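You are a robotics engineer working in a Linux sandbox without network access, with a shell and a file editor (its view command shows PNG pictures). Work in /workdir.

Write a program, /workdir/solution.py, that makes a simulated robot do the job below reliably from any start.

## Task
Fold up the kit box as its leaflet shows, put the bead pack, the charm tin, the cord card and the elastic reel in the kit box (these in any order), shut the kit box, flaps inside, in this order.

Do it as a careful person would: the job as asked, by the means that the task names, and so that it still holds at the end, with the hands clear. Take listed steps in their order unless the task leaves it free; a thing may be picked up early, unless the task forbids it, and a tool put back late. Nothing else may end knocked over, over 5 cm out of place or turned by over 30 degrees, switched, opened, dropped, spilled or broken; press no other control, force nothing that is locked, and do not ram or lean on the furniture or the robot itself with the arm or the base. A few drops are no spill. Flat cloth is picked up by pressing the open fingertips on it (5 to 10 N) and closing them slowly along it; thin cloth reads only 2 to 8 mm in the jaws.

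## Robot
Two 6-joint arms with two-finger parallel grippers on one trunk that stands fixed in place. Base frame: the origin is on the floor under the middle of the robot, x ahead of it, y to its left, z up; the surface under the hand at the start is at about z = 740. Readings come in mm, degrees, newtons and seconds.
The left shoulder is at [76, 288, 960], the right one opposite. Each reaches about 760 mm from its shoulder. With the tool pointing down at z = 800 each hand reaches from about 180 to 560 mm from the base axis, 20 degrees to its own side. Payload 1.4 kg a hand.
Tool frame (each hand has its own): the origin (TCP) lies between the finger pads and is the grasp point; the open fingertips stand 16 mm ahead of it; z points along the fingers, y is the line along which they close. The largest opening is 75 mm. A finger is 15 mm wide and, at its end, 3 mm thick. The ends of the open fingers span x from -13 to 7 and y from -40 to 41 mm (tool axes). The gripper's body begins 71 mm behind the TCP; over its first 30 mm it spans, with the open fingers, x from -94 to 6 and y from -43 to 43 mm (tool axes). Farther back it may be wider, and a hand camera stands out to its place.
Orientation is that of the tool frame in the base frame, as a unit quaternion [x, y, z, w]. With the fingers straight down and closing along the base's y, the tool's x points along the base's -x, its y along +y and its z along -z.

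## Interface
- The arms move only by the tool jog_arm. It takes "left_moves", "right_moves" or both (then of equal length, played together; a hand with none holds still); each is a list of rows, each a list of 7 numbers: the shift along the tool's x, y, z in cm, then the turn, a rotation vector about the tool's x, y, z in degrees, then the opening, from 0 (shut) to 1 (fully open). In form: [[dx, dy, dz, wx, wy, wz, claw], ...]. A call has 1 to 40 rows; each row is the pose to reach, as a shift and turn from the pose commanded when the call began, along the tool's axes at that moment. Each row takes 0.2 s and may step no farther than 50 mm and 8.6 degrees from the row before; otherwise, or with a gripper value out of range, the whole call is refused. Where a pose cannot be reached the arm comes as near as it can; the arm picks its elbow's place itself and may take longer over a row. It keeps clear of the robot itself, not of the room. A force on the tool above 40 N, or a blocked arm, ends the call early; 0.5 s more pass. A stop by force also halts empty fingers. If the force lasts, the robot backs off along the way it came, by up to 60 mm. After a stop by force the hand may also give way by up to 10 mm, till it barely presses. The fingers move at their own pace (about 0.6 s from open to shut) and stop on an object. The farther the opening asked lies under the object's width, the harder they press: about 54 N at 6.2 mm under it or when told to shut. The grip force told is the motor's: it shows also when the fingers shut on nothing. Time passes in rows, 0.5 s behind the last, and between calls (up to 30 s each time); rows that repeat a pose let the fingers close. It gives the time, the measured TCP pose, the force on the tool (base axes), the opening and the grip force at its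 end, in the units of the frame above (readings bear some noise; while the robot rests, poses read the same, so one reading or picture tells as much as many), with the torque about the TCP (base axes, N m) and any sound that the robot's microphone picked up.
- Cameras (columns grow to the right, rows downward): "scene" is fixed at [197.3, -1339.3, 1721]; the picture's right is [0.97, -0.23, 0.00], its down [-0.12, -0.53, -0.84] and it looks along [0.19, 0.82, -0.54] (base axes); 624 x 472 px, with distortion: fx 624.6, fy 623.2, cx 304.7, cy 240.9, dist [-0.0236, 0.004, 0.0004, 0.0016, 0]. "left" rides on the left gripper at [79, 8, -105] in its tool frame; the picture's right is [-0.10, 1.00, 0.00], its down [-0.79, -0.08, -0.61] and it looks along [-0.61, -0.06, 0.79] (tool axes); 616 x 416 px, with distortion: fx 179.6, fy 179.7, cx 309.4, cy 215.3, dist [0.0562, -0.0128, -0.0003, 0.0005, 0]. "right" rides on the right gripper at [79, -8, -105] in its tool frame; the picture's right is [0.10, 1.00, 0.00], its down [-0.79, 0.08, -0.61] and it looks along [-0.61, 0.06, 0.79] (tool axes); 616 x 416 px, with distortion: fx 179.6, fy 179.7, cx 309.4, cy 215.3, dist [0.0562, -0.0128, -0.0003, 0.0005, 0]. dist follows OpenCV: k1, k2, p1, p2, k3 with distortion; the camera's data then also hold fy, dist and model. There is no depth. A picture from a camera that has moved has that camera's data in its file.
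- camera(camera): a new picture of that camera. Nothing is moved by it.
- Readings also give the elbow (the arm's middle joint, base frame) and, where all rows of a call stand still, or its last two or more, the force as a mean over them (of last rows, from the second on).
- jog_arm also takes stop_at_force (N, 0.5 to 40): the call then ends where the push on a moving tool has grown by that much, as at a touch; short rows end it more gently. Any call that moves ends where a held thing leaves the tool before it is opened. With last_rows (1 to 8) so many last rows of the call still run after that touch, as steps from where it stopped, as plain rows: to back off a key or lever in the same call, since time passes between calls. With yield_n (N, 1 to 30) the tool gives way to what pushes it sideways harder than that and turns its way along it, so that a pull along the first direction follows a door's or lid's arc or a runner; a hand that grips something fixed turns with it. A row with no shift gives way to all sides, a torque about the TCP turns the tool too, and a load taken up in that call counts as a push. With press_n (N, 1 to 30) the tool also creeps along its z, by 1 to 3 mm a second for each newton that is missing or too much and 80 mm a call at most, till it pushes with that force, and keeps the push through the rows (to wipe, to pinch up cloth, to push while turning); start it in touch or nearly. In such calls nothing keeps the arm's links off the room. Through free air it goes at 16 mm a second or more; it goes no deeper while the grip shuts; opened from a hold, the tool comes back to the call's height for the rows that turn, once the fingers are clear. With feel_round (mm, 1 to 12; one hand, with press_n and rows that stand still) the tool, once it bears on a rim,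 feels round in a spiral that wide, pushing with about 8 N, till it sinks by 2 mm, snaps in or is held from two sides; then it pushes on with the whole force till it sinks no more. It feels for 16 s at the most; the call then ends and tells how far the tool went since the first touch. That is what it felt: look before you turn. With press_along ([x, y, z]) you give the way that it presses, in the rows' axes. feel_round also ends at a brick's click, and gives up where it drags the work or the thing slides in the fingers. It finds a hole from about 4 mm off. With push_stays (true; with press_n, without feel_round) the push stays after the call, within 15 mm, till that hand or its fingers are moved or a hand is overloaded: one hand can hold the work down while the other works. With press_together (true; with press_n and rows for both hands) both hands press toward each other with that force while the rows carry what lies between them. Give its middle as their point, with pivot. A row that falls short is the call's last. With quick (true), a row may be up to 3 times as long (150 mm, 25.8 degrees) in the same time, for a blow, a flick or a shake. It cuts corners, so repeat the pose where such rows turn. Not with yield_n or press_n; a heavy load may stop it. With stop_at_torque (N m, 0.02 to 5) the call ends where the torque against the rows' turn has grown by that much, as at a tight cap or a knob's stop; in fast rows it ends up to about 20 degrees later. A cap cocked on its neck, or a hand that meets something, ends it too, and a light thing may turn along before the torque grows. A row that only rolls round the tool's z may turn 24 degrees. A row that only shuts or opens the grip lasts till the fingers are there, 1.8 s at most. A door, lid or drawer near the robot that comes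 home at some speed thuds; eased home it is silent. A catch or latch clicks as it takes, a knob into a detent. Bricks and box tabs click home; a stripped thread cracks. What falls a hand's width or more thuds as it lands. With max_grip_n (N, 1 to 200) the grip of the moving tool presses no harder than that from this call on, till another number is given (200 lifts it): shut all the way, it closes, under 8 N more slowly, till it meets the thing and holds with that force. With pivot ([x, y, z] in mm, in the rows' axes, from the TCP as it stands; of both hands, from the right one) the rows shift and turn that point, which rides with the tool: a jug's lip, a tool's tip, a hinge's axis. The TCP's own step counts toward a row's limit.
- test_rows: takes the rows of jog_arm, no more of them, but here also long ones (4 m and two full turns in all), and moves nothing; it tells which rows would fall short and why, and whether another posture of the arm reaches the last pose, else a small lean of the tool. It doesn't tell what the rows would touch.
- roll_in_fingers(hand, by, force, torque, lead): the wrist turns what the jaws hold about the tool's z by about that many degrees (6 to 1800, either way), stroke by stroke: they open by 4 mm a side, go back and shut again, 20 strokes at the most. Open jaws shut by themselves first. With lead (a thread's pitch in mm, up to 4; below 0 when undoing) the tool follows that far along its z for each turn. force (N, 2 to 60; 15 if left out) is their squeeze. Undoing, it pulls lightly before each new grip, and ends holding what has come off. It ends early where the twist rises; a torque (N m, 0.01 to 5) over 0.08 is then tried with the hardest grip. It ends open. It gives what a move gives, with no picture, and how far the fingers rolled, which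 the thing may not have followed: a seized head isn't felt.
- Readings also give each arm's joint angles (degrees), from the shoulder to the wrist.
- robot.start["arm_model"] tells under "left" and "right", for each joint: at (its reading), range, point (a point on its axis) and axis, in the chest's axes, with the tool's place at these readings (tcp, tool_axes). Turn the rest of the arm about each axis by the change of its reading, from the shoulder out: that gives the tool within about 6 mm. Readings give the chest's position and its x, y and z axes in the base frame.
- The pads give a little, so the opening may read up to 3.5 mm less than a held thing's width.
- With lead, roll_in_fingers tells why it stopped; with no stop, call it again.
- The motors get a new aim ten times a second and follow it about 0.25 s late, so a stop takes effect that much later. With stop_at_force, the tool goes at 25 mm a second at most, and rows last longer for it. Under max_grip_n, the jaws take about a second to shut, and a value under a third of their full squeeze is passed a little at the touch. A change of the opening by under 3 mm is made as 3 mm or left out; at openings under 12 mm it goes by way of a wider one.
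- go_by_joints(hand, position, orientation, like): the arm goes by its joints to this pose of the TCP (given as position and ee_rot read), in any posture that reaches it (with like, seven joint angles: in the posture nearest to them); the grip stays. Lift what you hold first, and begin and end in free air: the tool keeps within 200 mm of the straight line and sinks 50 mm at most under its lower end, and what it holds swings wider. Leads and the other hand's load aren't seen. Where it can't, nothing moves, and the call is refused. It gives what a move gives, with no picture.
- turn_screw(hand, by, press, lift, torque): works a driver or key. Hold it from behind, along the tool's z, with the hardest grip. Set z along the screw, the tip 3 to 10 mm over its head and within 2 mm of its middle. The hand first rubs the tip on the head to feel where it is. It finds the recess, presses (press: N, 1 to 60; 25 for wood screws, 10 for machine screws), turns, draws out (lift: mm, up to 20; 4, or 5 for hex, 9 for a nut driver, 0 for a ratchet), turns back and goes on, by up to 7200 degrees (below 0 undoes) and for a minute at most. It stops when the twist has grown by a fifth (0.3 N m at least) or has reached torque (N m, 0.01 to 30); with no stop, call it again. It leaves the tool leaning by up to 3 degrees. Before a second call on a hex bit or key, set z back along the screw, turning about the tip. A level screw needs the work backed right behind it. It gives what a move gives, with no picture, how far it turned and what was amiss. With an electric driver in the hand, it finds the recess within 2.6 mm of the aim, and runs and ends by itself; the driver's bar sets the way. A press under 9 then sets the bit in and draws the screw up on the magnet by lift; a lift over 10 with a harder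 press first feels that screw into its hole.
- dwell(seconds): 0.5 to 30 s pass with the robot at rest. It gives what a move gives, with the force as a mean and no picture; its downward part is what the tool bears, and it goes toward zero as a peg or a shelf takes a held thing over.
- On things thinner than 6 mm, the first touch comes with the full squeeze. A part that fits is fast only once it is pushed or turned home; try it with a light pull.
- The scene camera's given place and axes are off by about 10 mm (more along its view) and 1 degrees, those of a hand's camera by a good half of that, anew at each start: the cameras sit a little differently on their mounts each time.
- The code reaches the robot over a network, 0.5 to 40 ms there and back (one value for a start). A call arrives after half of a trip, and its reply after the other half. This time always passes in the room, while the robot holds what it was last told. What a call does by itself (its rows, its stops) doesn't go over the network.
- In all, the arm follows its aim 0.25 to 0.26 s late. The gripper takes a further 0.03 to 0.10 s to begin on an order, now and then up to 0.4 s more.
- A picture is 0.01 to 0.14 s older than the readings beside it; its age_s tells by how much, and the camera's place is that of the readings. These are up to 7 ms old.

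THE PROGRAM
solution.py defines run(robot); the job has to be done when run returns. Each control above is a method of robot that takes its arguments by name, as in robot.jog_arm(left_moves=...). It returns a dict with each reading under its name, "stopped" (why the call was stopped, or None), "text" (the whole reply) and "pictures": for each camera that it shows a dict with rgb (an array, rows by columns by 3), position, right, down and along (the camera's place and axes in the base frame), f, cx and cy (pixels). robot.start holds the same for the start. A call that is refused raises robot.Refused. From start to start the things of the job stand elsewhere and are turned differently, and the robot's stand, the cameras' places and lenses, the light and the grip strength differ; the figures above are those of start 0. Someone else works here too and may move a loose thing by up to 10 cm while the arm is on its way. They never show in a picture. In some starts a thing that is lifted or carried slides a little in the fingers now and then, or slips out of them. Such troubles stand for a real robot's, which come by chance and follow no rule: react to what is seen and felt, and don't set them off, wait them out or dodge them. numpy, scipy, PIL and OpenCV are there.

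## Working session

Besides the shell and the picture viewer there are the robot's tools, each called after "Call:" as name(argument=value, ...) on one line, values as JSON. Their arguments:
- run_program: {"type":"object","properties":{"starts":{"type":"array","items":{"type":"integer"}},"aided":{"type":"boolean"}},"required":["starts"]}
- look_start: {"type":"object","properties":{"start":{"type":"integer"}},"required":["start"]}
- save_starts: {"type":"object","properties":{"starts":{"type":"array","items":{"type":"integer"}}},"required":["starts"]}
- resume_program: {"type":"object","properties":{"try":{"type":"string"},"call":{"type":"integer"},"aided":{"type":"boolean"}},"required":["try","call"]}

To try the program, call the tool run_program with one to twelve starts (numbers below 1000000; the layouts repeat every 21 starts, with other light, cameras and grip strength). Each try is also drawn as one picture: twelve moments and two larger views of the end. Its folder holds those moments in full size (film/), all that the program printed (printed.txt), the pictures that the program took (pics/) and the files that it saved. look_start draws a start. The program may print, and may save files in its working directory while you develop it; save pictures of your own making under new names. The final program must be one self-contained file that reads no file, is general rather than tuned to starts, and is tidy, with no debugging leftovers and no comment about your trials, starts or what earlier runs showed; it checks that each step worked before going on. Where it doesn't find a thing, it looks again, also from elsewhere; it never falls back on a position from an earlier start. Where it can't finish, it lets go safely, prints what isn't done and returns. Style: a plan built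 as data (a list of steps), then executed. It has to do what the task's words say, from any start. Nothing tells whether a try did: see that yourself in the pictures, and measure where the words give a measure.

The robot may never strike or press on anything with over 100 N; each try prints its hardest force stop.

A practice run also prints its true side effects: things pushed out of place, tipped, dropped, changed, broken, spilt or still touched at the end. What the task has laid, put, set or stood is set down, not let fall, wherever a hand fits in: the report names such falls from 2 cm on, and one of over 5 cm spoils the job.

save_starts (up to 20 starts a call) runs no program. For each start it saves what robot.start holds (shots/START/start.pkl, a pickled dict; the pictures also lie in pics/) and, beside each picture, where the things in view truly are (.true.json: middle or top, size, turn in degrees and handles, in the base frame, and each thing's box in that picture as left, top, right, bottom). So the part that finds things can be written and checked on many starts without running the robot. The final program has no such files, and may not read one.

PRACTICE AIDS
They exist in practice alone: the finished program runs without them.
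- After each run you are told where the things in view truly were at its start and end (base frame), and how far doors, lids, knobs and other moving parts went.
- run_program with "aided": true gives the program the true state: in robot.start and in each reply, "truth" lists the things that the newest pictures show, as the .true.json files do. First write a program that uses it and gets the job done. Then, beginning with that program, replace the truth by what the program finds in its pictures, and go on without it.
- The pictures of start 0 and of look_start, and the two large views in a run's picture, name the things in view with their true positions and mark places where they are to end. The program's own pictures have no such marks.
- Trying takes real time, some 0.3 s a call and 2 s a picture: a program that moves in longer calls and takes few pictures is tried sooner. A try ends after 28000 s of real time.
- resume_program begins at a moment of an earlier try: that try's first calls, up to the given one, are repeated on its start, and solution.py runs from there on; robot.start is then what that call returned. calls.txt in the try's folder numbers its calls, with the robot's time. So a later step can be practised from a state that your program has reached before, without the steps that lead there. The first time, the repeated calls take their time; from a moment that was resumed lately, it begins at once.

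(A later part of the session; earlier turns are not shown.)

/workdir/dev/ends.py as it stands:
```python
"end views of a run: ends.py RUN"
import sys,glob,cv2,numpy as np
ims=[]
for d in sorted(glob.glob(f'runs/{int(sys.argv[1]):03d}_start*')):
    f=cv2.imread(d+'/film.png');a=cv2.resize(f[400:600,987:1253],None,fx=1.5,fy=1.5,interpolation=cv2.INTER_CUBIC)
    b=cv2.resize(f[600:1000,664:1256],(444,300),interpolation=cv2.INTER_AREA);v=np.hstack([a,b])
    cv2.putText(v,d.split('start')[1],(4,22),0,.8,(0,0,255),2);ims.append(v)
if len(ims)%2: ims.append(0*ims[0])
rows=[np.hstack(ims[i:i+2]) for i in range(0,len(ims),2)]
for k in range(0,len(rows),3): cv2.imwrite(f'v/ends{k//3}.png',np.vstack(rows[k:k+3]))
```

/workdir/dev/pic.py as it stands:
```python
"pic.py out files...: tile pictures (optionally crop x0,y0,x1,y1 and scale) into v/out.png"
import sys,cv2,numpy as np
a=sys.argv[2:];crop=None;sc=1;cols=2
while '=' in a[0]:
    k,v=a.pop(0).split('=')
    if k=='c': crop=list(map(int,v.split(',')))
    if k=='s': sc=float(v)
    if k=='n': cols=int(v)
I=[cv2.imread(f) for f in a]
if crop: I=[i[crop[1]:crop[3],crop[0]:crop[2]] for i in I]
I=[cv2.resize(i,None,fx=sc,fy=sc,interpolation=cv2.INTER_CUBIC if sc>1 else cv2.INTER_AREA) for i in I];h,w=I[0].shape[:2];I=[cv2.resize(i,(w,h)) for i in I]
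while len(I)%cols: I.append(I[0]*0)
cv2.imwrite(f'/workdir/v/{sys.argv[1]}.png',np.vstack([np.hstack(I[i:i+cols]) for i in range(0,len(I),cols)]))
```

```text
truly, at the start (base frame, mm): kit box middle [475.0, 182.0, 741.0], turned -7.0 degrees; bead pack middle [597.0, -116.0, 754.0], turned 81.0 degrees; kit box inside top [476.0, 184.0, 743.0], turned -7.0 degrees; charm tin middle [528.0, -106.0, 754.0], turned 81.0 degrees; cord card middle [454.0, -94.0, 754.0], turned 81.0 degrees; elastic reel middle [380.0, -83.0, 754.0], turned 81.0 degrees; kit box left front ear middle [347.0, 110.0, 741.0], turned to -0.0 degrees (shut 90.0, open 0.0); kit box left side middle [358.0, 197.0, 741.0], turned to 0.0 degrees (shut 90.0, open 0.0); kit box left back ear middle [370.0, 282.0, 741.0], turned to 0.0 degrees (shut 90.0, open 0.0); kit box front wall middle [464.0, 97.0, 741.0], turned to -0.0 degrees (shut 90.0, open 0.0); kit box wall top middle [461.0, 72.0, 741.0], turned to -0.0 degrees (shut 90.0, open 0.0); kit box inner wall middle [458.0, 48.0, 741.0], turned to 0.0 degrees (shut 90.0, open 0.0); kit box back wall middle [487.0, 267.0, 741.0], turned to -0.0 degrees (shut 90.0, open 0.0); kit box left lid wing middle [391.0, 364.0, 741.0], turned to 0.0 degrees (shut 90.0, open 0.0); kit box lid middle [497.0, 347.0, 741.0], turned to -0.0 degrees (shut 90.0, open 0.0); kit box right front ear middle [581.0, 80.0, 741.0], turned to -0.0 degrees (shut 90.0, open 0.0)
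truly, at the end (base frame, mm): kit box middle [372.0, 173.0, 741.0], turned -22.0 degrees; kit box inside top [373.0, 175.0, 743.0], turned -22.0 degrees; kit box lid middle [375.0, 180.0, 781.0], turned to 95.8 degrees (shut 90.0, open 0.0); kit box wall top middle [350.0, 117.0, 785.0], turned to 84.9 degrees (shut 90.0, open 0.0); kit box front wall middle [348.0, 114.0, 763.0], turned to 89.3 degrees (shut 90.0, open 0.0); kit box inner wall middle [351.0, 120.0, 764.0], turned to 94.1 degrees (shut 90.0, open 0.0); kit box lid flap middle [353.0, 125.0, 761.0], turned to 83.7 degrees (shut 90.0, open 0.0); kit box back wall middle [397.0, 234.0, 763.0], turned to 87.3 degrees (shut 90.0, open 0.0); kit box left lid wing middle [291.0, 212.0, 765.0], turned to 98.7 degrees (shut 90.0, open 0.0); kit box right side middle [462.0, 137.0, 763.0], turned to 90.3 degrees (shut 90.0, open 0.0); kit box left back ear middle [329.0, 257.0, 763.0], turned to 89.4 degrees (shut 90.0, open 0.0); kit box left side middle [283.0, 210.0, 763.0], turned to 89.9 degrees (shut 90.0, open 0.0); beige goods board middle [489.0, -99.0, 743.0], turned 81.0 degrees
truly, parts that move: kit box left front ear turns from 90 (shut) to 0 (open) degrees: -0 at the start, -9.5 to 164.8 on the way, 89.5 at the end; kit box left side turns from 90 (shut) to 0 (open) degrees: 0 at the start, 0 to 138.9 on the way, 89.9 at the end; kit box left back ear turns from 90 (shut) to 0 (open) degrees: 0 at the start, -9.5 to 172 on the way, 89.4 at the end; kit box front wall turns from 90 (shut) to 0 (open) degrees: -0 at the start, -0 to 91.4 on the way, 89.3 at the end; kit box wall top turns from 90 (shut) to 0 (open) degrees: -0 at the start, -0 to 99.1 on the way, 84.9 at the end; kit box inner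 wall turns from 90 (shut) to 0 (open) degrees: 0 at the start, 0 to 108.7 on the way, 94.1 at the end; kit box back wall turns from 90 (shut) to 0 (open) degrees: -0 at the start, -0.4 to 90.8 on the way, 87.3 at the end; kit box left lid wing turns from 90 (shut) to 0 (open) degrees: 0 at the start, 0 to 165.3 on the way, 98.7 at the end

start 354: the program ran to its end; ended at 887 s after 564 calls; force stops 0; side effects: none; picture: runs/109_start354/film.png
truly, at the start (base frame, mm): kit box middle [410.0, 82.0, 741.0], turned -77.0 degrees; bead pack middle [577.0, -258.0, 754.0], turned 72.0 degrees; kit box inside top [412.0, 82.0, 743.0], turned -77.0 degrees; charm tin middle [511.0, -236.0, 754.0], turned 72.0 degrees; cord card middle [440.0, -213.0, 754.0], turned 72.0 degrees; elastic reel middle [369.0, -189.0, 754.0], turned 72.0 degrees; kit box front wall middle [326.0, 62.0, 741.0], turned to -0.0 degrees (shut 90.0, open 0.0); kit box wall top middle [302.0, 56.0, 741.0], turned to -0.0 degrees (shut 90.0, open 0.0); kit box inner wall middle [279.0, 51.0, 741.0], turned to -0.0 degrees (shut 90.0, open 0.0); kit box left front ear middle [297.0, 176.0, 741.0], turned to -0.0 degrees (shut 90.0, open 0.0); kit box left side middle [383.0, 197.0, 741.0], turned to 0.0 degrees (shut 90.0, open 0.0); kit box right front ear middle [352.0, -53.0, 741.0], turned to -0.0 degrees (shut 90.0, open 0.0); kit box back wall middle [493.0, 102.0, 741.0], turned to -0.0 degrees (shut 90.0, open 0.0); kit box right side middle [437.0, -33.0, 741.0], turned to 0.0 degrees (shut 90.0, open 0.0); kit box left back ear middle [465.0, 216.0, 741.0], turned to 0.0 degrees (shut 90.0, open 0.0); kit box right back ear middle [520.0, -13.0, 741.0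], turned to 0.0 degrees (shut 90.0, open 0.0)
truly, at the end (base frame, mm): kit box middle [500.0, 12.0, 741.0], turned -21.0 degrees; kit box inside top [500.0, 14.0, 743.0], turned -21.0 degrees; kit box lid middle [502.0, 19.0, 783.0], turned to 94.6 degrees (shut 90.0, open 0.0); kit box wall top middle [478.0, -45.0, 785.0], turned to 81.9 degrees (shut 90.0, open 0.0); kit box inner wall middle [479.0, -42.0, 764.0], turned to 97.1 degrees (shut 90.0, open 0.0); kit box front wall middle [477.0, -48.0, 763.0], turned to 89.4 degrees (shut 90.0, open 0.0); kit box lid flap middle [481.0, -37.0, 763.0], turned to 84.9 degrees (shut 90.0, open 0.0); kit box back wall middle [523.0, 73.0, 763.0], turned to 87.2 degrees (shut 90.0, open 0.0); kit box left lid wing middle [417.0, 48.0, 767.0], turned to 96.6 degrees (shut 90.0, open 0.0); kit box left back ear middle [453.0, 94.0, 763.0], turned to 89.3 degrees (shut 90.0, open 0.0); kit box left side middle [409.0, 46.0, 763.0], turned to 89.6 degrees (shut 90.0, open 0.0); kit box right side middle [590.0, -22.0, 763.0], turned to 89.7 degrees (shut 90.0, open 0.0); beige goods board middle [473.0, -224.0, 743.0], turned 72.0 degrees; box leaflet middle [846.0, 38.0, 873.0], turned -89.0 degrees
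truly, parts that move: kit box front wall turns from 90 (shut) to 0 (open) degrees: -0 at the start, -0 to 91.1 on the way, 89.4 at the end; kit box wall top turns from 90 (shut) to 0 (open) degrees: -0 at the start, -0 to 98.1 on the way, 81.9 at the end; kit box inner wall turns from 90 (shut) to 0 (open) degrees: -0 at the start, -0 to 109.9 on the way, 97.1 at the end; kit box left front ear turns from 90 (shut) to 0 (open) degrees: -0 at the start, -7.2 to 164.9 on the way, 89.5 at the end; kit box left side turns from 90 (shut) to 0 (open) degrees: 0 at the start, 0 to 137.8 on the way, 89.6 at the end; kit box right front ear turns from 90 (shut) to 0 (open) degrees: -0 at the start, -10.9 to 166.8 on the way, 89.5 at the end; kit box back wall turns from 90 (shut) to 0 (open) degrees: -0 at the start, -0.2 to 90.6 on the way, 87.2 at the end; kit box right side turns from 90 (shut) to 0 (open) degrees: 0 at the start, 0 to 139.5 on the way, 89.7 at the end

start 355: the program ran to its end; ended at 932 s after 590 calls; force stops 0; side effects: none; picture: runs/109_start355/film.png
truly, at the start (base frame, mm): kit box middle [462.0, 67.0, 741.0], turned -93.0 degrees; bead pack middle [333.0, -183.0, 754.0], turned -81.0 degrees; kit box inside top [464.0, 67.0, 743.0], turned -93.0 degrees; charm tin middle [402.0, -173.0, 754.0], turned -81.0 degrees; cord card middle [476.0, -162.0, 754.0], turned -81.0 degrees; elastic reel middle [550.0, -151.0, 754.0], turned -81.0 degrees; kit box inner wall middle [327.0, 74.0, 741.0], turned to 0.0 degrees (shut 90.0, open 0.0); kit box wall top middle [351.0, 73.0, 741.0], turned to -0.0 degrees (shut 90.0, open 0.0); kit box front wall middle [376.0, 72.0, 741.0], turned to -0.0 degrees (shut 90.0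, open 0.0); kit box left front ear middle [381.0, 190.0, 741.0], turned to -0.0 degrees (shut 90.0, open 0.0); beige goods board middle [442.0, -167.0, 743.0], turned -81.0 degrees; kit box right front ear middle [367.0, -46.0, 741.0], turned to -0.0 degrees (shut 90.0, open 0.0); kit box left side middle [469.0, 185.0, 741.0], turned to 0.0 degrees (shut 90.0, open 0.0); kit box right side middle [455.0, -51.0, 741.0], turned to 0.0 degrees (shut 90.0, open 0.0); kit box back wall middle [548.0, 62.0, 741.0], turned to -0.0 degrees (shut 90.0, open 0.0); kit box left back ear middle [554.0, 179.0, 741.0], turned to 0.0 degrees (shut 90.0, open 0.0)
truly, at the end (base frame, mm): kit box middle [473.0, 55.0, 741.0], turned -12.0 degrees; kit box inside top [473.0, 56.0, 743.0], turned -12.0 degrees; kit box lid middle [474.0, 62.0, 782.0], turned to 95.2 degrees (shut 90.0, open 0.0); kit box wall top middle [460.0, -5.0, 785.0], turned to 83.4 degrees (shut 90.0, open 0.0); kit box front wall middle [459.0, -8.0, 763.0], turned to 89.3 degrees (shut 90.0, open 0.0); kit box inner wall middle [461.0, -1.0, 764.0], turned to 95.6 degrees (shut 90.0, open 0.0); kit box back wall middle [486.0, 118.0, 763.0], turned to 87.3 degrees (shut 90.0, open 0.0); kit box lid flap middle [462.0, 3.0, 762.0], turned to 84.4 degrees (shut 90.0, open 0.0); kit box left front ear middle [392.0, 10.0, 763.0], turned to 89.5 degrees (shut 90.0, open 0.0); kit box left lid wing middle [386.0, 78.0, 766.0], turned to 97.8 degrees (shut 90.0, open 0.0); kit box left back ear middle [415.0, 129.0, 763.0], turned to 89.4 degrees (shut 90.0, open 0.0); kit box left side middle [378.0, 75.0, 763.0], turned to 90.0 degrees (shut 90.0, open 0.0); kit box right side middle [567.0, 35.0, 763.0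], turned to 89.7 degrees (shut 90.0, open 0.0); beige goods board middle [442.0, -167.0, 743.0], turned -81.0 degrees; box leaflet middle [843.0, 71.0, 873.0], turned -87.0 degrees
truly, parts that move: kit box inner wall turns from 90 (shut) to 0 (open) degrees: 0 at the start, 0 to 110.2 on the way, 95.6 at the end; kit box wall top turns from 90 (shut) to 0 (open) degrees: -0 at the start, -0 to 98.1 on the way, 83.4 at the end; kit box front wall turns from 90 (shut) to 0 (open) degrees: -0 at the start, -0 to 91.1 on the way, 89.3 at the end; kit box left front ear turns from 90 (shut) to 0 (open) degrees: -0 at the start, -11.8 to 165.3 on the way, 89.5 at the end; kit box right front ear turns from 90 (shut) to 0 (open) degrees: -0 at the start, -7.7 to 165.9 on the way, 89.5 at the end; kit box left side turns from 90 (shut) to 0 (open) degrees: 0 at the start, 0 to 140 on the way, 90 at the end; kit box right side turns from 90 (shut) to 0 (open) degrees: 0 at the start, 0 to 138.1 on the way, 89.7 at the end; kit box back wall turns from 90 (shut) to 0 (open) degrees: -0 at the start, -0.2 to 90.6 on the way, 87.3 at the end

start 356: the program ran to its end; ended at 999 s after 598 calls; force stops 0; side effects: none; picture: runs/109_start356/film.png
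truly, at the start (base frame, mm): kit box middle [394.0, 211.0, 741.0], turned 39.0 degrees; bead pack middle [288.0, -69.0, 754.0], turned -114.0 degrees; kit box inside top [393.0, 212.0, 743.0], turned 39.0 degrees; charm tin middle [352.0, -98.0, 754.0], turned -114.0 degrees; cord card middle [421.0, -129.0, 754.0], turned -114.0 degrees; elastic reel middle [489.0, -159.0, 754.0], turned -114.0 degrees; kit box left side middle [302.0, 136.0, 741.0], turned to 0.0 degrees (shut 90.0, open 0.0); kit box back wall middle [340.0, 277.0, 741.0], turned to -0.0 degrees (shut 90.0, open 0.0); kit box left back ear middle [249.0, 203.0, 741.0], turned to 0.0 degrees (shut 90.0, open 0.0); kit box front wall middle [448.0, 144.0, 741.0], turned to -0.0 degrees (shut 90.0, open 0.0); kit box left front ear middle [357.0, 68.0, 741.0], turned to -0.0 degrees (shut 90.0, open 0.0); kit box wall top middle [463.0, 124.0, 741.0], turned to -0.0 degrees (shut 90.0, open 0.0); kit box lid middle [290.0, 340.0, 741.0], turned to -0.0 degrees (shut 90.0, open 0.0); kit box inner wall middle [479.0, 105.0, 741.0], turned to -0.0 degrees (shut 90.0, open 0.0); kit box left lid wing middle [204.0, 275.0, 741.0], turned to 0.0 degrees (shut 90.0, open 0.0); kit box right side middle [486.0, 285.0, 741.0], turned to 0.0 degrees (shut 90.0, open 0.0)
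truly, at the end (base frame, mm): kit box middle [462.0, 70.0, 741.0], turned -17.0 degrees; kit box inside top [463.0, 72.0, 743.0], turned -17.0 degrees; kit box lid middle [464.0, 76.0, 781.0], turned to 94.5 degrees (shut 90.0, open 0.0); kit box wall top middle [445.0, 12.0, 785.0], turned to 80.2 degrees (shut 90.0, open 0.0); kit box inner wall middle [446.0, 16.0, 765.0], turned to 98.7 degrees (shut 90.0, open 0.0); kit box front wall middle [444.0, 9.0, 763.0], turned to 89.4 degrees (shut 90.0, open 0.0); kit box back wall middle [481.0, 132.0, 763.0], turned to 88.7 degrees (shut 90.0, open 0.0); kit box lid flap middle [447.0, 19.0, 761.0], turned to 85.4 degrees (shut 90.0, open 0.0); kit box right side middle [555.0, 43.0, 763.0], turned to 89.7 degrees (shut 90.0, open 0.0); kit box left lid wing middle [377.0, 100.0, 765.0], turned to 96.3 degrees (shut 90.0, open 0.0); kit box left back ear middle [411.0, 149.0, 763.0], turned to 89.4 degrees (shut 90.0, open 0.0); kit box left side middle [370.0, 98.0, 763.0], turned to 89.6 degrees (shut 90.0, open 0.0); beige goods board middle [389.0, -114.0, 743.0], turned -114.0 degrees; box leaflet middle [785.0, 60.0, 873.0], turned -89.0 degrees
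truly, parts that move: kit box left side turns from 90 (shut) to 0 (open) degrees: 0 at the start, 0 to 137.6 on the way, 89.6 at the end; kit box back wall turns from 90 (shut) to 0 (open) degrees: -0 at the start, -0.6 to 90.6 on the way, 88.7 at the end; kit box left back ear turns from 90 (shut) to 0 (open) degrees: 0 at the start, -6.8 to 167.5 on the way, 89.4 at the end; kit box front wall turns from 90 (shut) to 0 (open) degrees: -0 at the start, -0 to 90.9 on the way, 89.4 at the end; kit box left front ear turns from 90 (shut) to 0 (open) degrees: -0 at the start, -6.8 to 166.4 on the way, 89.5 at the end; kit box wall top turns from 90 (shut) to 0 (open) degrees: -0 at the start, -0 to 97.4 on the way, 80.2 at the end; kit box lid turns from 90 (shut) to 0 (open) degrees: -0 at the start, -0.1 to 94.5 on the way, 94.5 at the end; kit box inner wall turns from 90 (shut) to 0 (open) degrees: -0 at the start, -0 to 110.4 on the way, 98.7 at the end
put the bead pack in the box: it is gone

start 357: the program ran to its end; ended at 936 s after 596 calls; force stops 0; side effects: none; picture: runs/109_start357/film.png
truly, at the start (base frame, mm): kit box middle [427.0, 132.0, 741.0], turned -103.0 degrees; bead pack middle [616.0, -187.0, 754.0], turned 91.0 degrees; kit box inside top [428.0, 132.0, 743.0], turned -103.0 degrees; charm tin middle [546.0, -188.0, 754.0], turned 91.0 degrees; cord card middle [471.0, -190.0, 754.0], turned 91.0 degrees; elastic reel middle [396.0, -191.0, 754.0], turned 91.0 degrees; beige goods board middle [506.0, -189.0, 743.0], turned 91.0 degrees; kit box right front ear middle [315.0, 37.0, 741.0], turned to -0.0 degrees (shut 90.0, open 0.0); kit box inner wall middle [295.0, 162.0, 741.0], turned to 0.0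 degrees (shut 90.0, open 0.0); kit box wall top middle [319.0, 157.0, 741.0], turned to -0.0 degrees (shut 90.0, open 0.0); kit box front wall middle [343.0, 151.0, 741.0], turned to -0.0 degrees (shut 90.0, open 0.0); kit box right side middle [401.0, 17.0, 741.0], turned to 0.0 degrees (shut 90.0, open 0.0); kit box right back ear middle [484.0, -1.0, 741.0], turned to 0.0 degrees (shut 90.0, open 0.0); kit box left front ear middle [367.0, 267.0, 741.0], turned to -0.0 degrees (shut 90.0, open 0.0); kit box back wall middle [510.0, 114.0, 741.0], turned to -0.0 degrees (shut 90.0, open 0.0); kit box right lid wing middle [568.0, -10.0, 741.0], turned to 0.0 degrees (shut 90.0, open 0.0)
truly, at the end (base frame, mm): kit box middle [464.0, 54.0, 741.0], turned -8.0 degrees; kit box inside top [464.0, 56.0, 743.0], turned -8.0 degrees; kit box lid middle [465.0, 61.0, 781.0], turned to 95.7 degrees (shut 90.0, open 0.0); kit box wall top middle [456.0, -6.0, 785.0], turned to 85.7 degrees (shut 90.0, open 0.0); kit box front wall middle [455.0, -9.0, 763.0], turned to 89.3 degrees (shut 90.0, open 0.0); kit box inner wall middle [456.0, -2.0, 764.0], turned to 93.3 degrees (shut 90.0, open 0.0); kit box back wall middle [473.0, 119.0, 763.0], turned to 87.4 degrees (shut 90.0, open 0.0); kit box lid flap middle [457.0, 2.0, 761.0], turned to 83.8 degrees (shut 90.0, open 0.0); kit box left lid wing middle [376.0, 72.0, 765.0], turned to 98.0 degrees (shut 90.0, open 0.0); kit box left back ear middle [401.0, 125.0, 763.0], turned to 89.4 degrees (shut 90.0, open 0.0); kit box left front ear middle [387.0, 4.0, 763.0], turned to 89.5 degrees (shut 90.0, open 0.0); kit box left side middle [368.0, 68.0, 763.0], turned to 89.8 degrees (shut 90.0, open 0.0); kit box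 right side middle [560.0, 41.0, 763.0], turned to 89.7 degrees (shut 90.0, open 0.0); beige goods board middle [507.0, -189.0, 743.0], turned 91.0 degrees; box leaflet middle [889.0, -54.0, 873.0], turned -84.0 degrees
truly, parts that move: kit box right front ear turns from 90 (shut) to 0 (open) degrees: -0 at the start, -7.2 to 166.6 on the way, 89.5 at the end; kit box inner wall turns from 90 (shut) to 0 (open) degrees: 0 at the start, 0 to 110.2 on the way, 93.3 at the end; kit box wall top turns from 90 (shut) to 0 (open) degrees: -0 at the start, -0 to 97.2 on the way, 85.7 at the end; kit box front wall turns from 90 (shut) to 0 (open) degrees: -0 at the start, -0 to 90.9 on the way, 89.3 at the end; kit box right side turns from 90 (shut) to 0 (open) degrees: 0 at the start, 0 to 137.8 on the way, 89.7 at the end; kit box right back ear turns from 90 (shut) to 0 (open) degrees: 0 at the start, -7.2 to 171.1 on the way, 89.8 at the end; kit box left front ear turns from 90 (shut) to 0 (open) degrees: -0 at the start, -12.2 to 165.1 on the way, 89.5 at the end; kit box back wall turns from 90 (shut) to 0 (open) degrees: -0 at the start, -0.2 to 90.6 on the way, 87.4 at the end

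start 358: the program ran to its end; ended at 941 s after 586 calls; force stops 1, the hardest at 40 N; side effects: none; picture: runs/109_start358/film.png
truly, at the start (base frame, mm): kit box middle [422.0, 62.0, 741.0], turned -123.0 degrees; bead pack middle [338.0, -139.0, 754.0], turned -127.0 degrees; kit box inside top [423.0, 61.0, 743.0], turned -123.0 degrees; charm tin middle [393.0, -182.0, 754.0], turned -127.0 degrees; cord card middle [453.0, -227.0, 754.0], turned -127.0 degrees; elastic reel middle [512.0, -273.0, 754.0], turned -127.0 degrees; kit box wall top middle [329.0, 122.0, 741.0], turned to -0.0 degrees (shut 90.0, open 0.0); kit box front wall middle [350.0, 108.0, 741.0], turned to -0.0 degrees (shut 90.0, open 0.0); kit box inner wall middle [308.0, 135.0, 741.0], turned to 0.0 degrees (shut 90.0, open 0.0); kit box right front ear middle [284.0, 10.0, 741.0], turned to -0.0 degrees (shut 90.0, open 0.0); kit box right side middle [358.0, -37.0, 741.0], turned to 0.0 degrees (shut 90.0, open 0.0); kit box left front ear middle [412.0, 209.0, 741.0], turned to -0.0 degrees (shut 90.0, open 0.0); kit box left side middle [486.0, 161.0, 741.0], turned to 0.0 degrees (shut 90.0, open 0.0); kit box back wall middle [494.0, 16.0, 741.0], turned to -0.0 degrees (shut 90.0, open 0.0); kit box right back ear middle [430.0, -83.0, 741.0], turned to 0.0 degrees (shut 90.0, open 0.0); kit box left back ear middle [557.0, 115.0, 741.0], turned to 0.0 degrees (shut 90.0, open 0.0)
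truly, at the end (base frame, mm): kit box middle [464.0, 36.0, 741.0], turned -18.0 degrees; kit box inside top [465.0, 38.0, 743.0], turned -18.0 degrees; kit box lid middle [466.0, 43.0, 781.0], turned to 95.8 degrees (shut 90.0, open 0.0); kit box wall top middle [445.0, -22.0, 785.0], turned to 86.4 degrees (shut 90.0, open 0.0); kit box front wall middle [444.0, -25.0, 763.0], turned to 89.3 degrees (shut 90.0, open 0.0); kit box inner wall middle [446.0, -18.0, 764.0], turned to 92.6 degrees (shut 90.0, open 0.0); kit box back wall middle [484.0, 98.0, 763.0], turned to 87.4 degrees (shut 90.0, open 0.0); kit box lid flap middle [448.0, -14.0, 761.0], turned to 83.7 degrees (shut 90.0, open 0.0); kit box left lid wing middle [381.0, 69.0, 765.0], turned to 99.4 degrees (shut 90.0, open 0.0); kit box left back ear middle [414.0, 117.0, 763.0], turned to 89.4 degrees (shut 90.0, open 0.0); kit box left side middle [372.0, 66.0, 763.0], turned to 89.8 degrees (shut 90.0, open 0.0); kit box right side middle [556.0, 6.0, 763.0], turned to 89.7 degrees (shut 90.0, open 0.0); beige goods board middle [425.0, -206.0, 743.0], turned -127.0 degrees; box leaflet middle [785.0, 105.0, 873.0], turned -84.0 degrees
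truly, parts that move: kit box wall top turns from 90 (shut) to 0 (open) degrees: -0 at the start, -0 to 97.3 on the way, 86.4 at the end; kit box front wall turns from 90 (shut) to 0 (open) degrees: -0 at the start, -0 to 91.7 on the way, 89.3 at the end; kit box inner wall turns from 90 (shut) to 0 (open) degrees: 0 at the start, 0 to 110.1 on the way, 92.6 at the end; kit box right front ear turns from 90 (shut) to 0 (open) degrees: -0 at the start, -21.2 to 165 on the way, 89.5 at the end; kit box right side turns from 90 (shut) to 0 (open) degrees: 0 at the start, 0 to 143.5 on the way, 89.7 at the end; kit box left front ear turns from 90 (shut) to 0 (open) degrees: -0 at the start, -20.8 to 162.6 on the way, 89.5 at the end; kit box left side turns from 90 (shut) to 0 (open) degrees: 0 at the start, 0 to 143.4 on the way, 89.8 at the end; kit box back wall turns from 90 (shut) to 0 (open) degrees: -0 at the start, -0.3 to 90.6 on the way, 87.4 at the end
raise and lock the front wall: the inner wall does not go over

start 359: the program ran to its end; ended at 943 s after 572 calls; force stops 0; side effects: none; picture: runs/109_start359/film.png
truly, at the start (base frame, mm): kit box middle [410.0, 123.0, 741.0], turned -111.0 degrees; bead pack middle [255.0, -155.0, 754.0], turned -80.0 degrees; kit box inside top [411.0, 122.0, 743.0], turned -111.0 degrees; charm tin middle [324.0, -143.0, 754.0], turned -80.0 degrees; cord card middle [398.0, -129.0, 754.0], turned -80.0 degrees; elastic reel middle [472.0, -116.0, 754.0], turned -80.0 degrees; beige goods board middle [363.0, -136.0, 743.0], turned -80.0 degrees; kit box front wall middle [330.0, 154.0, 741.0], turned to -0.0 degrees (shut 90.0, open 0.0); kit box wall top middle [306.0, 163.0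, 741.0], turned to -0.0 degrees (shut 90.0, open 0.0); kit box inner wall middle [284.0, 172.0, 741.0], turned to 0.0 degrees (shut 90.0, open 0.0); kit box right front ear middle [285.0, 45.0, 741.0], turned to -0.0 degrees (shut 90.0, open 0.0); kit box right side middle [367.0, 13.0, 741.0], turned to 0.0 degrees (shut 90.0, open 0.0); kit box left front ear middle [370.0, 265.0, 741.0], turned to -0.0 degrees (shut 90.0, open 0.0); kit box left side middle [452.0, 233.0, 741.0], turned to 0.0 degrees (shut 90.0, open 0.0); kit box back wall middle [490.0, 92.0, 741.0], turned to -0.0 degrees (shut 90.0, open 0.0); kit box right back ear middle [446.0, -18.0, 741.0], turned to 0.0 degrees (shut 90.0, open 0.0)
truly, at the end (base frame, mm): kit box middle [462.0, 60.0, 741.0], turned -11.0 degrees; kit box inside top [462.0, 62.0, 743.0], turned -11.0 degrees; kit box lid middle [463.0, 67.0, 781.0], turned to 95.8 degrees (shut 90.0, open 0.0); kit box wall top middle [450.0, 0.0, 785.0], turned to 85.7 degrees (shut 90.0, open 0.0); kit box front wall middle [450.0, -3.0, 763.0], turned to 89.3 degrees (shut 90.0, open 0.0); kit box inner wall middle [451.0, 4.0, 764.0], turned to 93.3 degrees (shut 90.0, open 0.0); kit box back wall middle [475.0, 124.0, 763.0], turned to 87.4 degrees (shut 90.0, open 0.0); kit box lid flap middle [452.0, 8.0, 761.0], turned to 83.7 degrees (shut 90.0, open 0.0); kit box left lid wing middle [375.0, 82.0, 765.0], turned to 97.4 degrees (shut 90.0, open 0.0); kit box left back ear middle [403.0, 134.0, 763.0], turned to 89.5 degrees (shut 90.0, open 0.0); kit box left side middle [368.0, 79.0, 763.0], turned to 90.1 degrees (shut 90.0, open 0.0); kit box right side middle [557.0, 41.0, 763.0], turned to 89.7 degrees (shut 90.0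, open 0.0); beige goods board middle [364.0, -135.0, 743.0], turned -80.0 degrees; box leaflet middle [820.0, -10.0, 873.0], turned -89.0 degrees
truly, parts that move: kit box front wall turns from 90 (shut) to 0 (open) degrees: -0 at the start, -0 to 91 on the way, 89.3 at the end; kit box wall top turns from 90 (shut) to 0 (open) degrees: -0 at the start, -0 to 97.7 on the way, 85.7 at the end; kit box inner wall turns from 90 (shut) to 0 (open) degrees: 0 at the start, 0 to 107.5 on the way, 93.3 at the end; kit box right front ear turns from 90 (shut) to 0 (open) degrees: -0 at the start, -10.6 to 163.9 on the way, 89.5 at the end; kit box right side turns from 90 (shut) to 0 (open) degrees: 0 at the start, 0 to 139.4 on the way, 89.7 at the end; kit box left front ear turns from 90 (shut) to 0 (open) degrees: -0 at the start, -13.6 to 165.3 on the way, 89.5 at the end; kit box left side turns from 90 (shut) to 0 (open) degrees: 0 at the start, 0 to 140.8 on the way, 90.1 at the end; kit box back wall turns from 90 (shut) to 0 (open) degrees: -0 at the start, -0.2 to 90.6 on the way, 87.4 at the end

start 360: the program ran to its end; ended at 1295 s after 819 calls; force stops 0; side effects: none; picture: runs/109_start360/film.png
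truly, at the start (base frame, mm): kit box middle [502.0, 113.0, 741.0], turned 12.0 degrees; bead pack middle [472.0, -227.0, 754.0], turned 46.0 degrees; kit box inside top [502.0, 115.0, 743.0], turned 12.0 degrees; charm tin middle [422.0, -178.0, 754.0], turned 46.0 degrees; cord card middle [368.0, -125.0, 754.0], turned 46.0 degrees; elastic reel middle [315.0, -73.0, 754.0], turned 46.0 degrees; kit box left side middle [386.0, 89.0, 741.0], turned to 0.0 degrees (shut 90.0, open 0.0); kit box left back ear middle [369.0, 172.0, 741.0], turned to 0.0 degrees (shut 90.0, open 0.0); beige goods board middle [393.0, -150.0, 743.0], turned 46.0 degrees; kit box left front ear middle [405.0, 3.0, 741.0], turned to -0.0 degrees (shut 90.0, open 0.0); kit box left lid wing middle [361.0, 256.0, 741.0], turned to 0.0 degrees (shut 90.0, open 0.0); kit box back wall middle [484.0, 197.0, 741.0], turned to -0.0 degrees (shut 90.0, open 0.0); kit box front wall middle [520.0, 30.0, 741.0], turned to -0.0 degrees (shut 90.0, open 0.0); kit box wall top middle [525.0, 5.0, 741.0], turned to -0.0 degrees (shut 90.0, open 0.0); kit box lid middle [467.0, 276.0, 741.0], turned to -0.0 degrees (shut 90.0, open 0.0); kit box inner wall middle [530.0, -19.0, 741.0], turned to 0.0 degrees (shut 90.0, open 0.0)
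truly, at the end (base frame, mm): kit box middle [410.0, 81.0, 741.0], turned -12.0 degrees; kit box inside top [410.0, 83.0, 743.0], turned -12.0 degrees; kit box lid middle [411.0, 88.0, 781.0], turned to 95.7 degrees (shut 90.0, open 0.0); kit box wall top middle [397.0, 21.0, 785.0], turned to 88.0 degrees (shut 90.0, open 0.0); kit box front wall middle [397.0, 18.0, 763.0], turned to 89.3 degrees (shut 90.0, open 0.0); kit box inner wall middle [398.0, 25.0, 764.0], turned to 91.1 degrees (shut 90.0, open 0.0); kit box back wall middle [423.0, 145.0, 763.0], turned to 87.5 degrees (shut 90.0, open 0.0); kit box lid flap middle [399.0, 30.0, 761.0], turned to 83.9 degrees (shut 90.0, open 0.0); kit box left lid wing middle [323.0, 105.0, 765.0], turned to 97.3 degrees (shut 90.0, open 0.0); kit box left back ear middle [352.0, 156.0, 763.0], turned to 89.4 degrees (shut 90.0, open 0.0); kit box left front ear middle [329.0, 36.0, 763.0], turned to 89.5 degrees (shut 90.0, open 0.0); kit box left side middle [315.0, 101.0, 763.0], turned to 89.7 degrees (shut 90.0, open 0.0); kit box right side middle [504.0, 61.0, 763.0], turned to 91.1 degrees (shut 90.0, open 0.0); beige goods board middle [393.0, -150.0, 743.0], turned 46.0 degrees
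truly, parts that move: kit box left side turns from 90 (shut) to 0 (open) degrees: 0 at the start, 0 to 138.8 on the way, 89.7 at the end; kit box left back ear turns from 90 (shut) to 0 (open) degrees: 0 at the start, -9.3 to 169.8 on the way, 89.4 at the end; kit box left front ear turns from 90 (shut) to 0 (open) degrees: -0 at the start, -9.3 to 164.6 on the way, 89.5 at the end; kit box left lid wing turns from 90 (shut) to 0 (open) degrees: 0 at the start, 0 to 163.5 on the way, 97.3 at the end; kit box back wall turns from 90 (shut) to 0 (open) degrees: -0 at the start, -0.3 to 90.6 on the way, 87.5 at the end; kit box front wall turns from 90 (shut) to 0 (open) degrees: -0 at the start, -0 to 91 on the way, 89.3 at the end; kit box wall top turns from 90 (shut) to 0 (open) degrees: -0 at the start, -0 to 97.2 on the way, 88 at the end; kit box lid turns from 90 (shut) to 0 (open) degrees: -0 at the start, -0.1 to 95.7 on the way, 95.7 at the end
fold up the right wing: it stands at 84 degrees
fold up the right wing: it stands at 84 degrees

start 361: the program ran to its end; ended at 1037 s after 631 calls; force stops 0; side effects: none; picture: runs/109_start361/film.png
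truly, at the start (base frame, mm): kit box middle [489.0, 150.0, 741.0], turned 45.0 degrees; bead pack middle [383.0, -135.0, 754.0], turned -94.0 degrees; kit box inside top [488.0, 151.0, 743.0], turned 45.0 degrees; charm tin middle [453.0, -140.0, 754.0], turned -94.0 degrees; cord card middle [527.0, -145.0, 754.0], turned -94.0 degrees; elastic reel middle [602.0, -150.0, 754.0], turned -94.0 degrees; kit box left back ear middle [346.0, 126.0, 741.0], turned to 0.0 degrees (shut 90.0, open 0.0); kit box left side middle [406.0, 66.0, 741.0], turned to 0.0 degrees (shut 90.0, open 0.0); kit box left lid wing middle [293.0, 192.0, 741.0], turned to 0.0 degrees (shut 90.0, open 0.0); kit box back wall middle [428.0, 210.0, 741.0], turned to -0.0 degrees (shut 90.0, open 0.0); kit box left front ear middle [468.0, 4.0, 741.0], turned to -0.0 degrees (shut 90.0, open 0.0); kit box lid middle [371.0, 267.0, 741.0], turned to -0.0 degrees (shut 90.0, open 0.0); kit box front wall middle [550.0, 89.0, 741.0], turned to -0.0 degrees (shut 90.0, open 0.0); kit box lid flap middle [317.0, 321.0, 741.0], turned to 0.0 degrees (shut 90.0, open 0.0); kit box wall top middle [568.0, 72.0, 741.0], turned to -0.0 degrees (shut 90.0, open 0.0); kit box inner wall middle [585.0, 54.0, 741.0], turned to 0.0 degrees (shut 90.0, open 0.0)
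truly, at the end (base frame, mm): kit box middle [479.0, 44.0, 741.0], turned -18.0 degrees; kit box inside top [479.0, 46.0, 743.0], turned -18.0 degrees; kit box lid middle [481.0, 51.0, 781.0], turned to 95.8 degrees (shut 90.0, open 0.0); kit box wall top middle [460.0, -14.0, 785.0], turned to 81.1 degrees (shut 90.0, open 0.0); kit box inner wall middle [461.0, -10.0, 764.0], turned to 97.9 degrees (shut 90.0, open 0.0); kit box front wall middle [459.0, -17.0, 763.0], turned to 89.4 degrees (shut 90.0, open 0.0); kit box lid flap middle [462.0, -6.0, 761.0], turned to 83.6 degrees (shut 90.0, open 0.0); kit box back wall middle [499.0, 106.0, 763.0], turned to 87.4 degrees (shut 90.0, open 0.0); kit box left lid wing middle [395.0, 77.0, 765.0], turned to 97.4 degrees (shut 90.0, open 0.0); kit box left back ear middle [429.0, 125.0, 763.0], turned to 89.3 degrees (shut 90.0, open 0.0); kit box left side middle [387.0, 74.0, 763.0], turned to 89.7 degrees (shut 90.0, open 0.0); kit box right side middle [571.0, 14.0, 763.0], turned to 89.7 degrees (shut 90.0, open 0.0); beige goods board middle [493.0, -142.0, 743.0], turned -94.0 degrees; box leaflet middle [861.0, 156.0, 873.0], turned -85.0 degrees
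truly, parts that move: kit box left back ear turns from 90 (shut) to 0 (open) degrees: 0 at the start, -27.9 to 171.5 on the way, 89.3 at the end; kit box left side turns from 90 (shut) to 0 (open) degrees: 0 at the start, 0 to 146.4 on the way, 89.7 at the end; kit box left lid wing turns from 90 (shut) to 0 (open) degrees: 0 at the start, 0 to 163.3 on the way, 97.4 at the end; kit box back wall turns from 90 (shut) to 0 (open) degrees: -0 at the start, -0.3 to 90.6 on the way, 87.4 at the end; kit box left front ear turns from 90 (shut) to 0 (open) degrees: -0 at the start, -27.9 to 162.6 on the way, 89.5 at the end; kit box lid turns from 90 (shut) to 0 (open) degrees: -0 at the start, -0 to 95.8 on the way, 95.8 at the end; kit box front wall turns from 90 (shut) to 0 (open) degrees: -0 at the start, -0 to 90.7 on the way, 89.4 at the end; kit box lid flap turns from 90 (shut) to 0 (open) degrees: 0 at the start, 0 to 106.6 on the way, 83.6 at the end
fold up the left wing: it stands at 6 degrees
put the elastic reel in the box: it has been moved
put the elastic reel in the box: it has been moved
```

```bash
cd /workdir; cp solution.py dev/bak/solution109.py; python3 dev/ends.py 109; ls v/ends*.png runs/109_start350 runs/109_start350/film; tail -230 runs/109_start350/calls.txt | awk '{printf "%s ", $0; if (NR%6==0) print ""}' | cut -c1-200 | head -5
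```

```text
v/ends0.png
v/ends1.png

runs/109_start350:
calls.txt
film
film.png
pics
printed.txt
solution.py

runs/109_start350/film:
00_0s.png
01_60s.png
02_83s.png
03_143s.png
04_206s.png
05_259s.png
06_381s.png
07_492s.png
08_683s.png
09_937s.png
10_1040s.png
11_1154s.png
512 877.0 s jog_arm 513 879.5 s jog_arm 514 879.5 s camera 515 880.6 s jog_arm 516 882.0 s jog_arm 517 883.5 s jog_arm 
518 884.8 s jog_arm 519 886.2 s jog_arm 520 887.6 s jog_arm 521 890.0 s jog_arm 522 890.9 s jog_arm 523 890.9 s camera 
524 892.4 s jog_arm 525 892.4 s camera 526 893.7 s jog_arm 527 895.4 s jog_arm 528 896.5 s jog_arm 529 897.9 s jog_arm 
530 901.6 s jog_arm 531 902.9 s jog_arm 532 905.7 s jog_arm 533 905.7 s camera 534 907.0 s jog_arm 535 908.4 s jog_arm 
536 909.9 s jog_arm 537 911.2 s jog_arm 538 912.6 s jog_arm 539 913.9 s jog_arm 540 918.3 s jog_arm 541 918.3 s camera 
```

View /workdir/v/ends0.png

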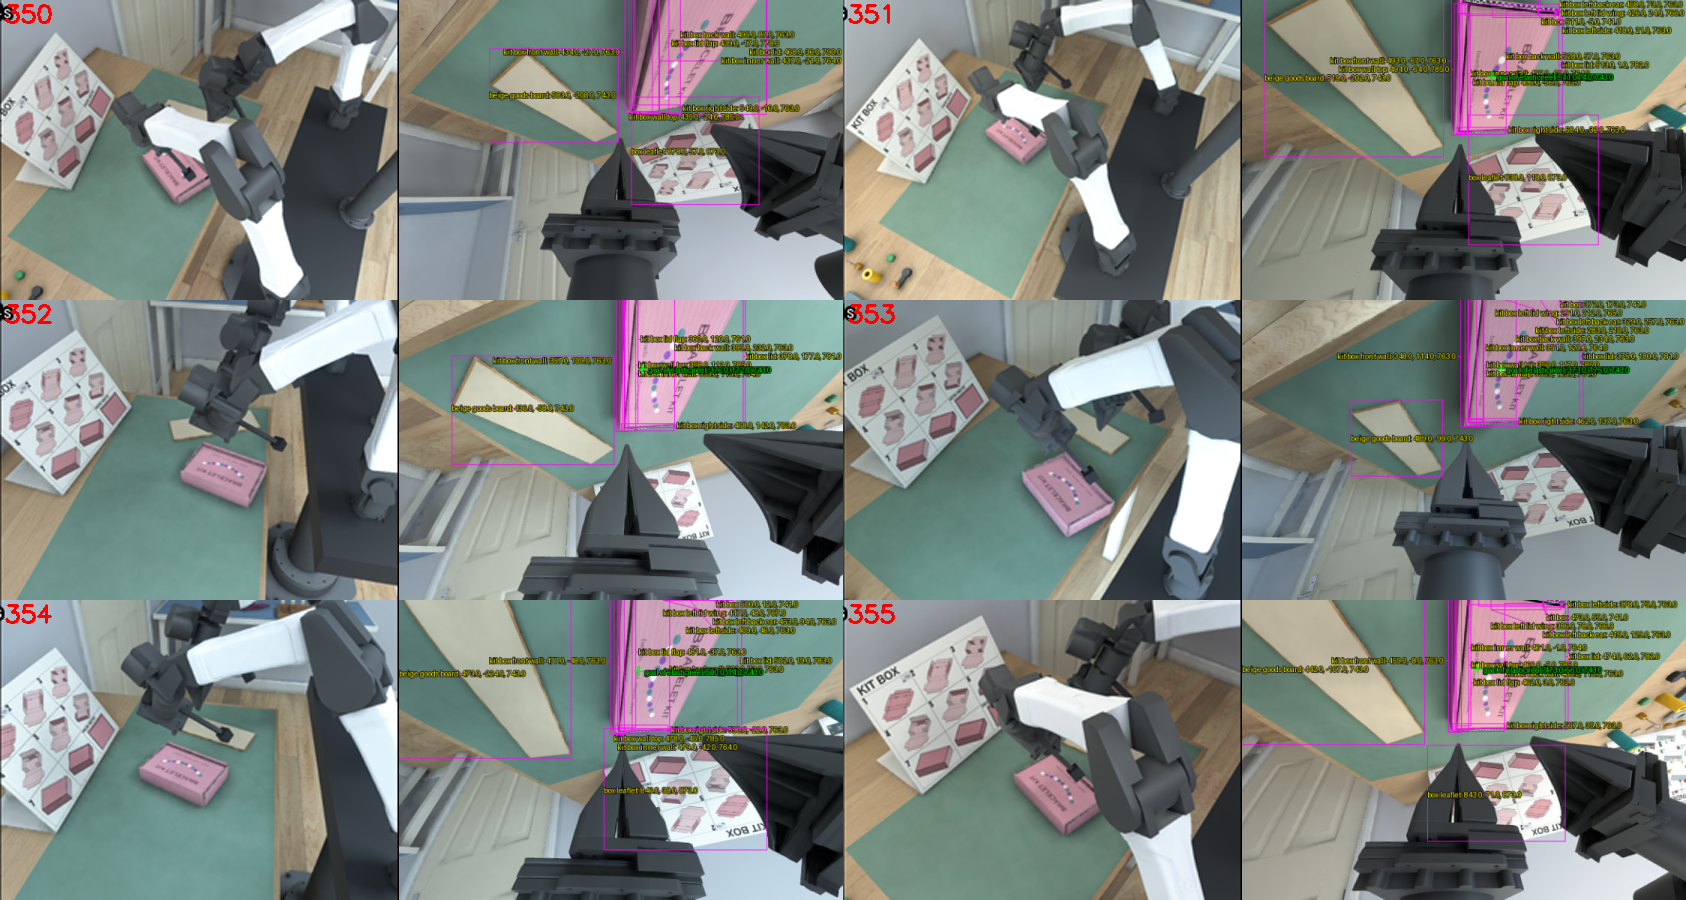

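View /workdir/v/ends1.png

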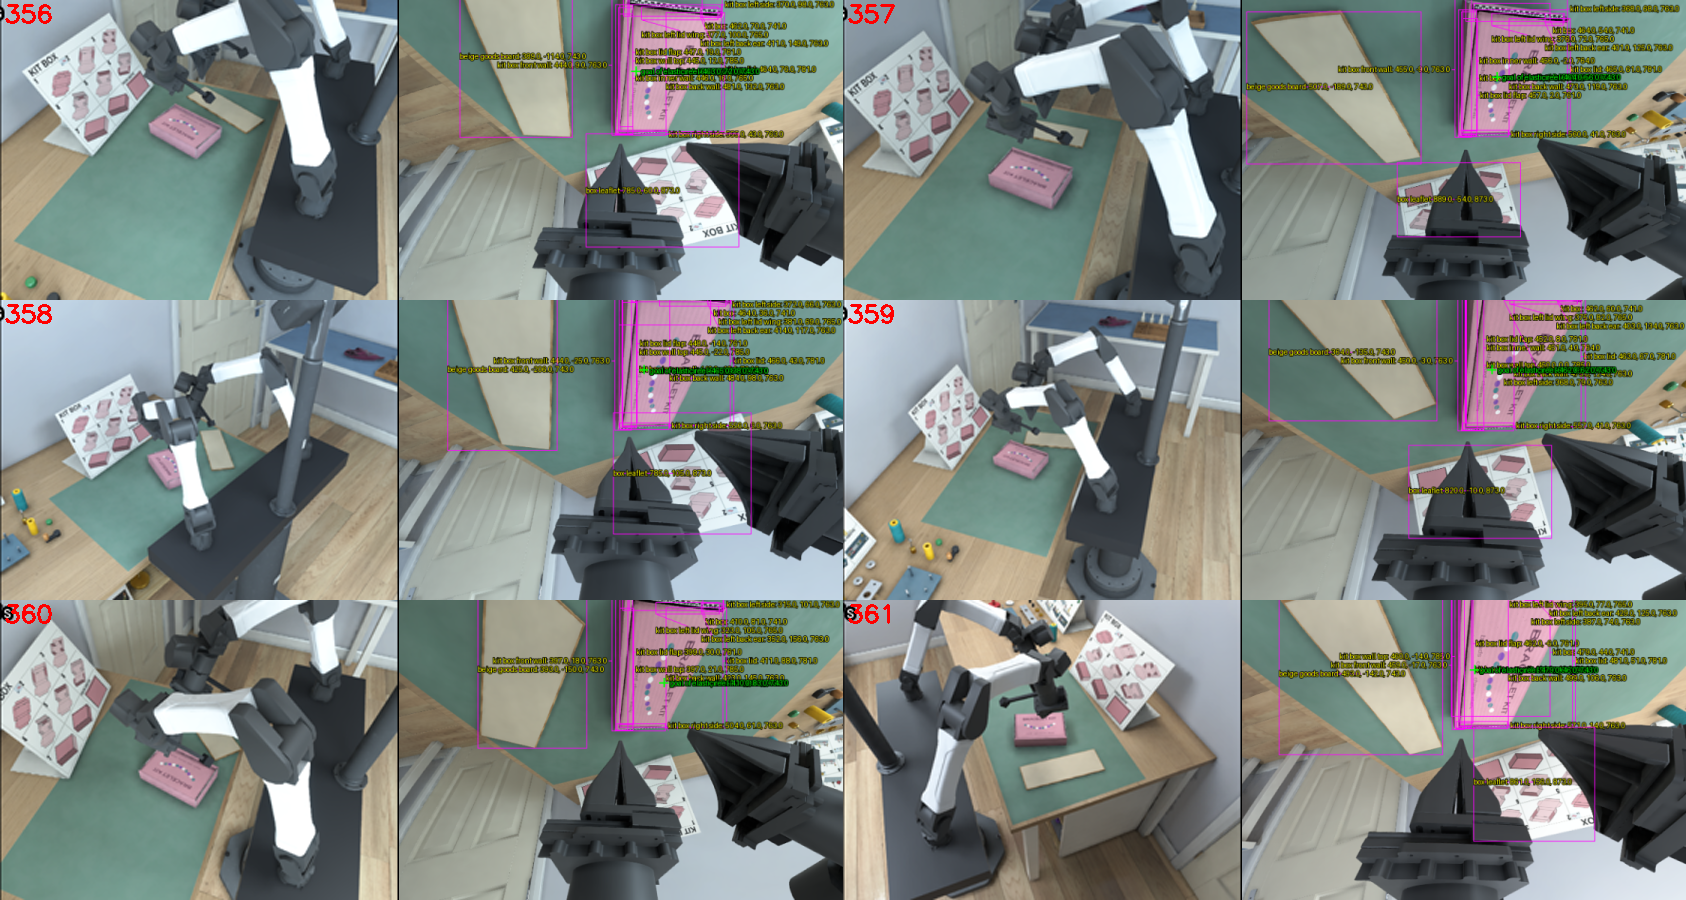

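```bash
cd /workdir && awk '$1>=535 && $NF!="jog_arm" {printf "%s:%s ", $1, $NF}' runs/109_start350/calls.txt; echo; ls runs/109_start350/pics | grep png | tail -40 | tr '\n' ' '; cat dev/p9.py
```

```text
541:camera 542:camera 571:go_by_joints 572:go_by_joints 575:go_by_joints 576:go_by_joints 578:go_by_joints 579:go_by_joints 582:go_by_joints 583:go_by_joints 585:camera 586:camera 589:camera 590:camera 617:go_by_joints 618:go_by_joints 620:go_by_joints 621:go_by_joints 624:go_by_joints 625:go_by_joints 627:camera 628:camera 630:camera 631:camera 658:go_by_joints 659:go_by_joints 667:go_by_joints 668:go_by_joints 669:camera 670:camera 672:camera 673:camera 676:camera 677:camera 704:go_by_joints 705:go_by_joints 707:camera 708:camera 711:camera 712:camera 739:go_by_joints 740:go_by_joints 
473_left.png 474_right.png 477_left.png 485_left.png 487_left.png 488_right.png 508_left.png 509_right.png 512_right.png 514_right.png 522_right.png 530_right.png 532_right.png 541_right.png 550_right.png 552_right.png 560_right.png 570_right.png 572_right.png 580_right.png 588_left.png 589_right.png 633_left.png 634_right.png 637_left.png 638_right.png 676_left.png 677_right.png 679_left.png 680_right.png 719_left.png 720_right.png 722_left.png 723_right.png 726_left.png 727_right.png 758_left.png 759_right.png 762_left.png 763_right.png _ready = Job.make_ready
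def _make_ready(job, steps):
    if not getattr(Job, "synced", 0):
        Job.synced = 1
        job.arms.reply = job.arms.robot.start
        try:
            job.arms.halt("sync")
        except Failed:
            pass
        job.arms.robot.ref = None
        job.tracker.expect_place(P9)
        job.arms.frame = on_table(job.tracker.place)
        job.look(*HANDS, mm=15, unknown=steps[0].ranges)
        job.tracker.expect_angles({"left side": 80, "right side": 82}); steps[0].take_stock(job)
    return _ready(job, steps)
Job.make_ready = _make_ready
P9 = (495, 140, 6)
```

```bash
cd /workdir && P=runs/109_start350/pics; python3 dev/pic.py c350 $P/522_right.png $P/541_right.png $P/560_right.png $P/580_right.png $P/588_left.png $P/589_right.png; ls v/c350.png
```

```text
v/c350.png
```

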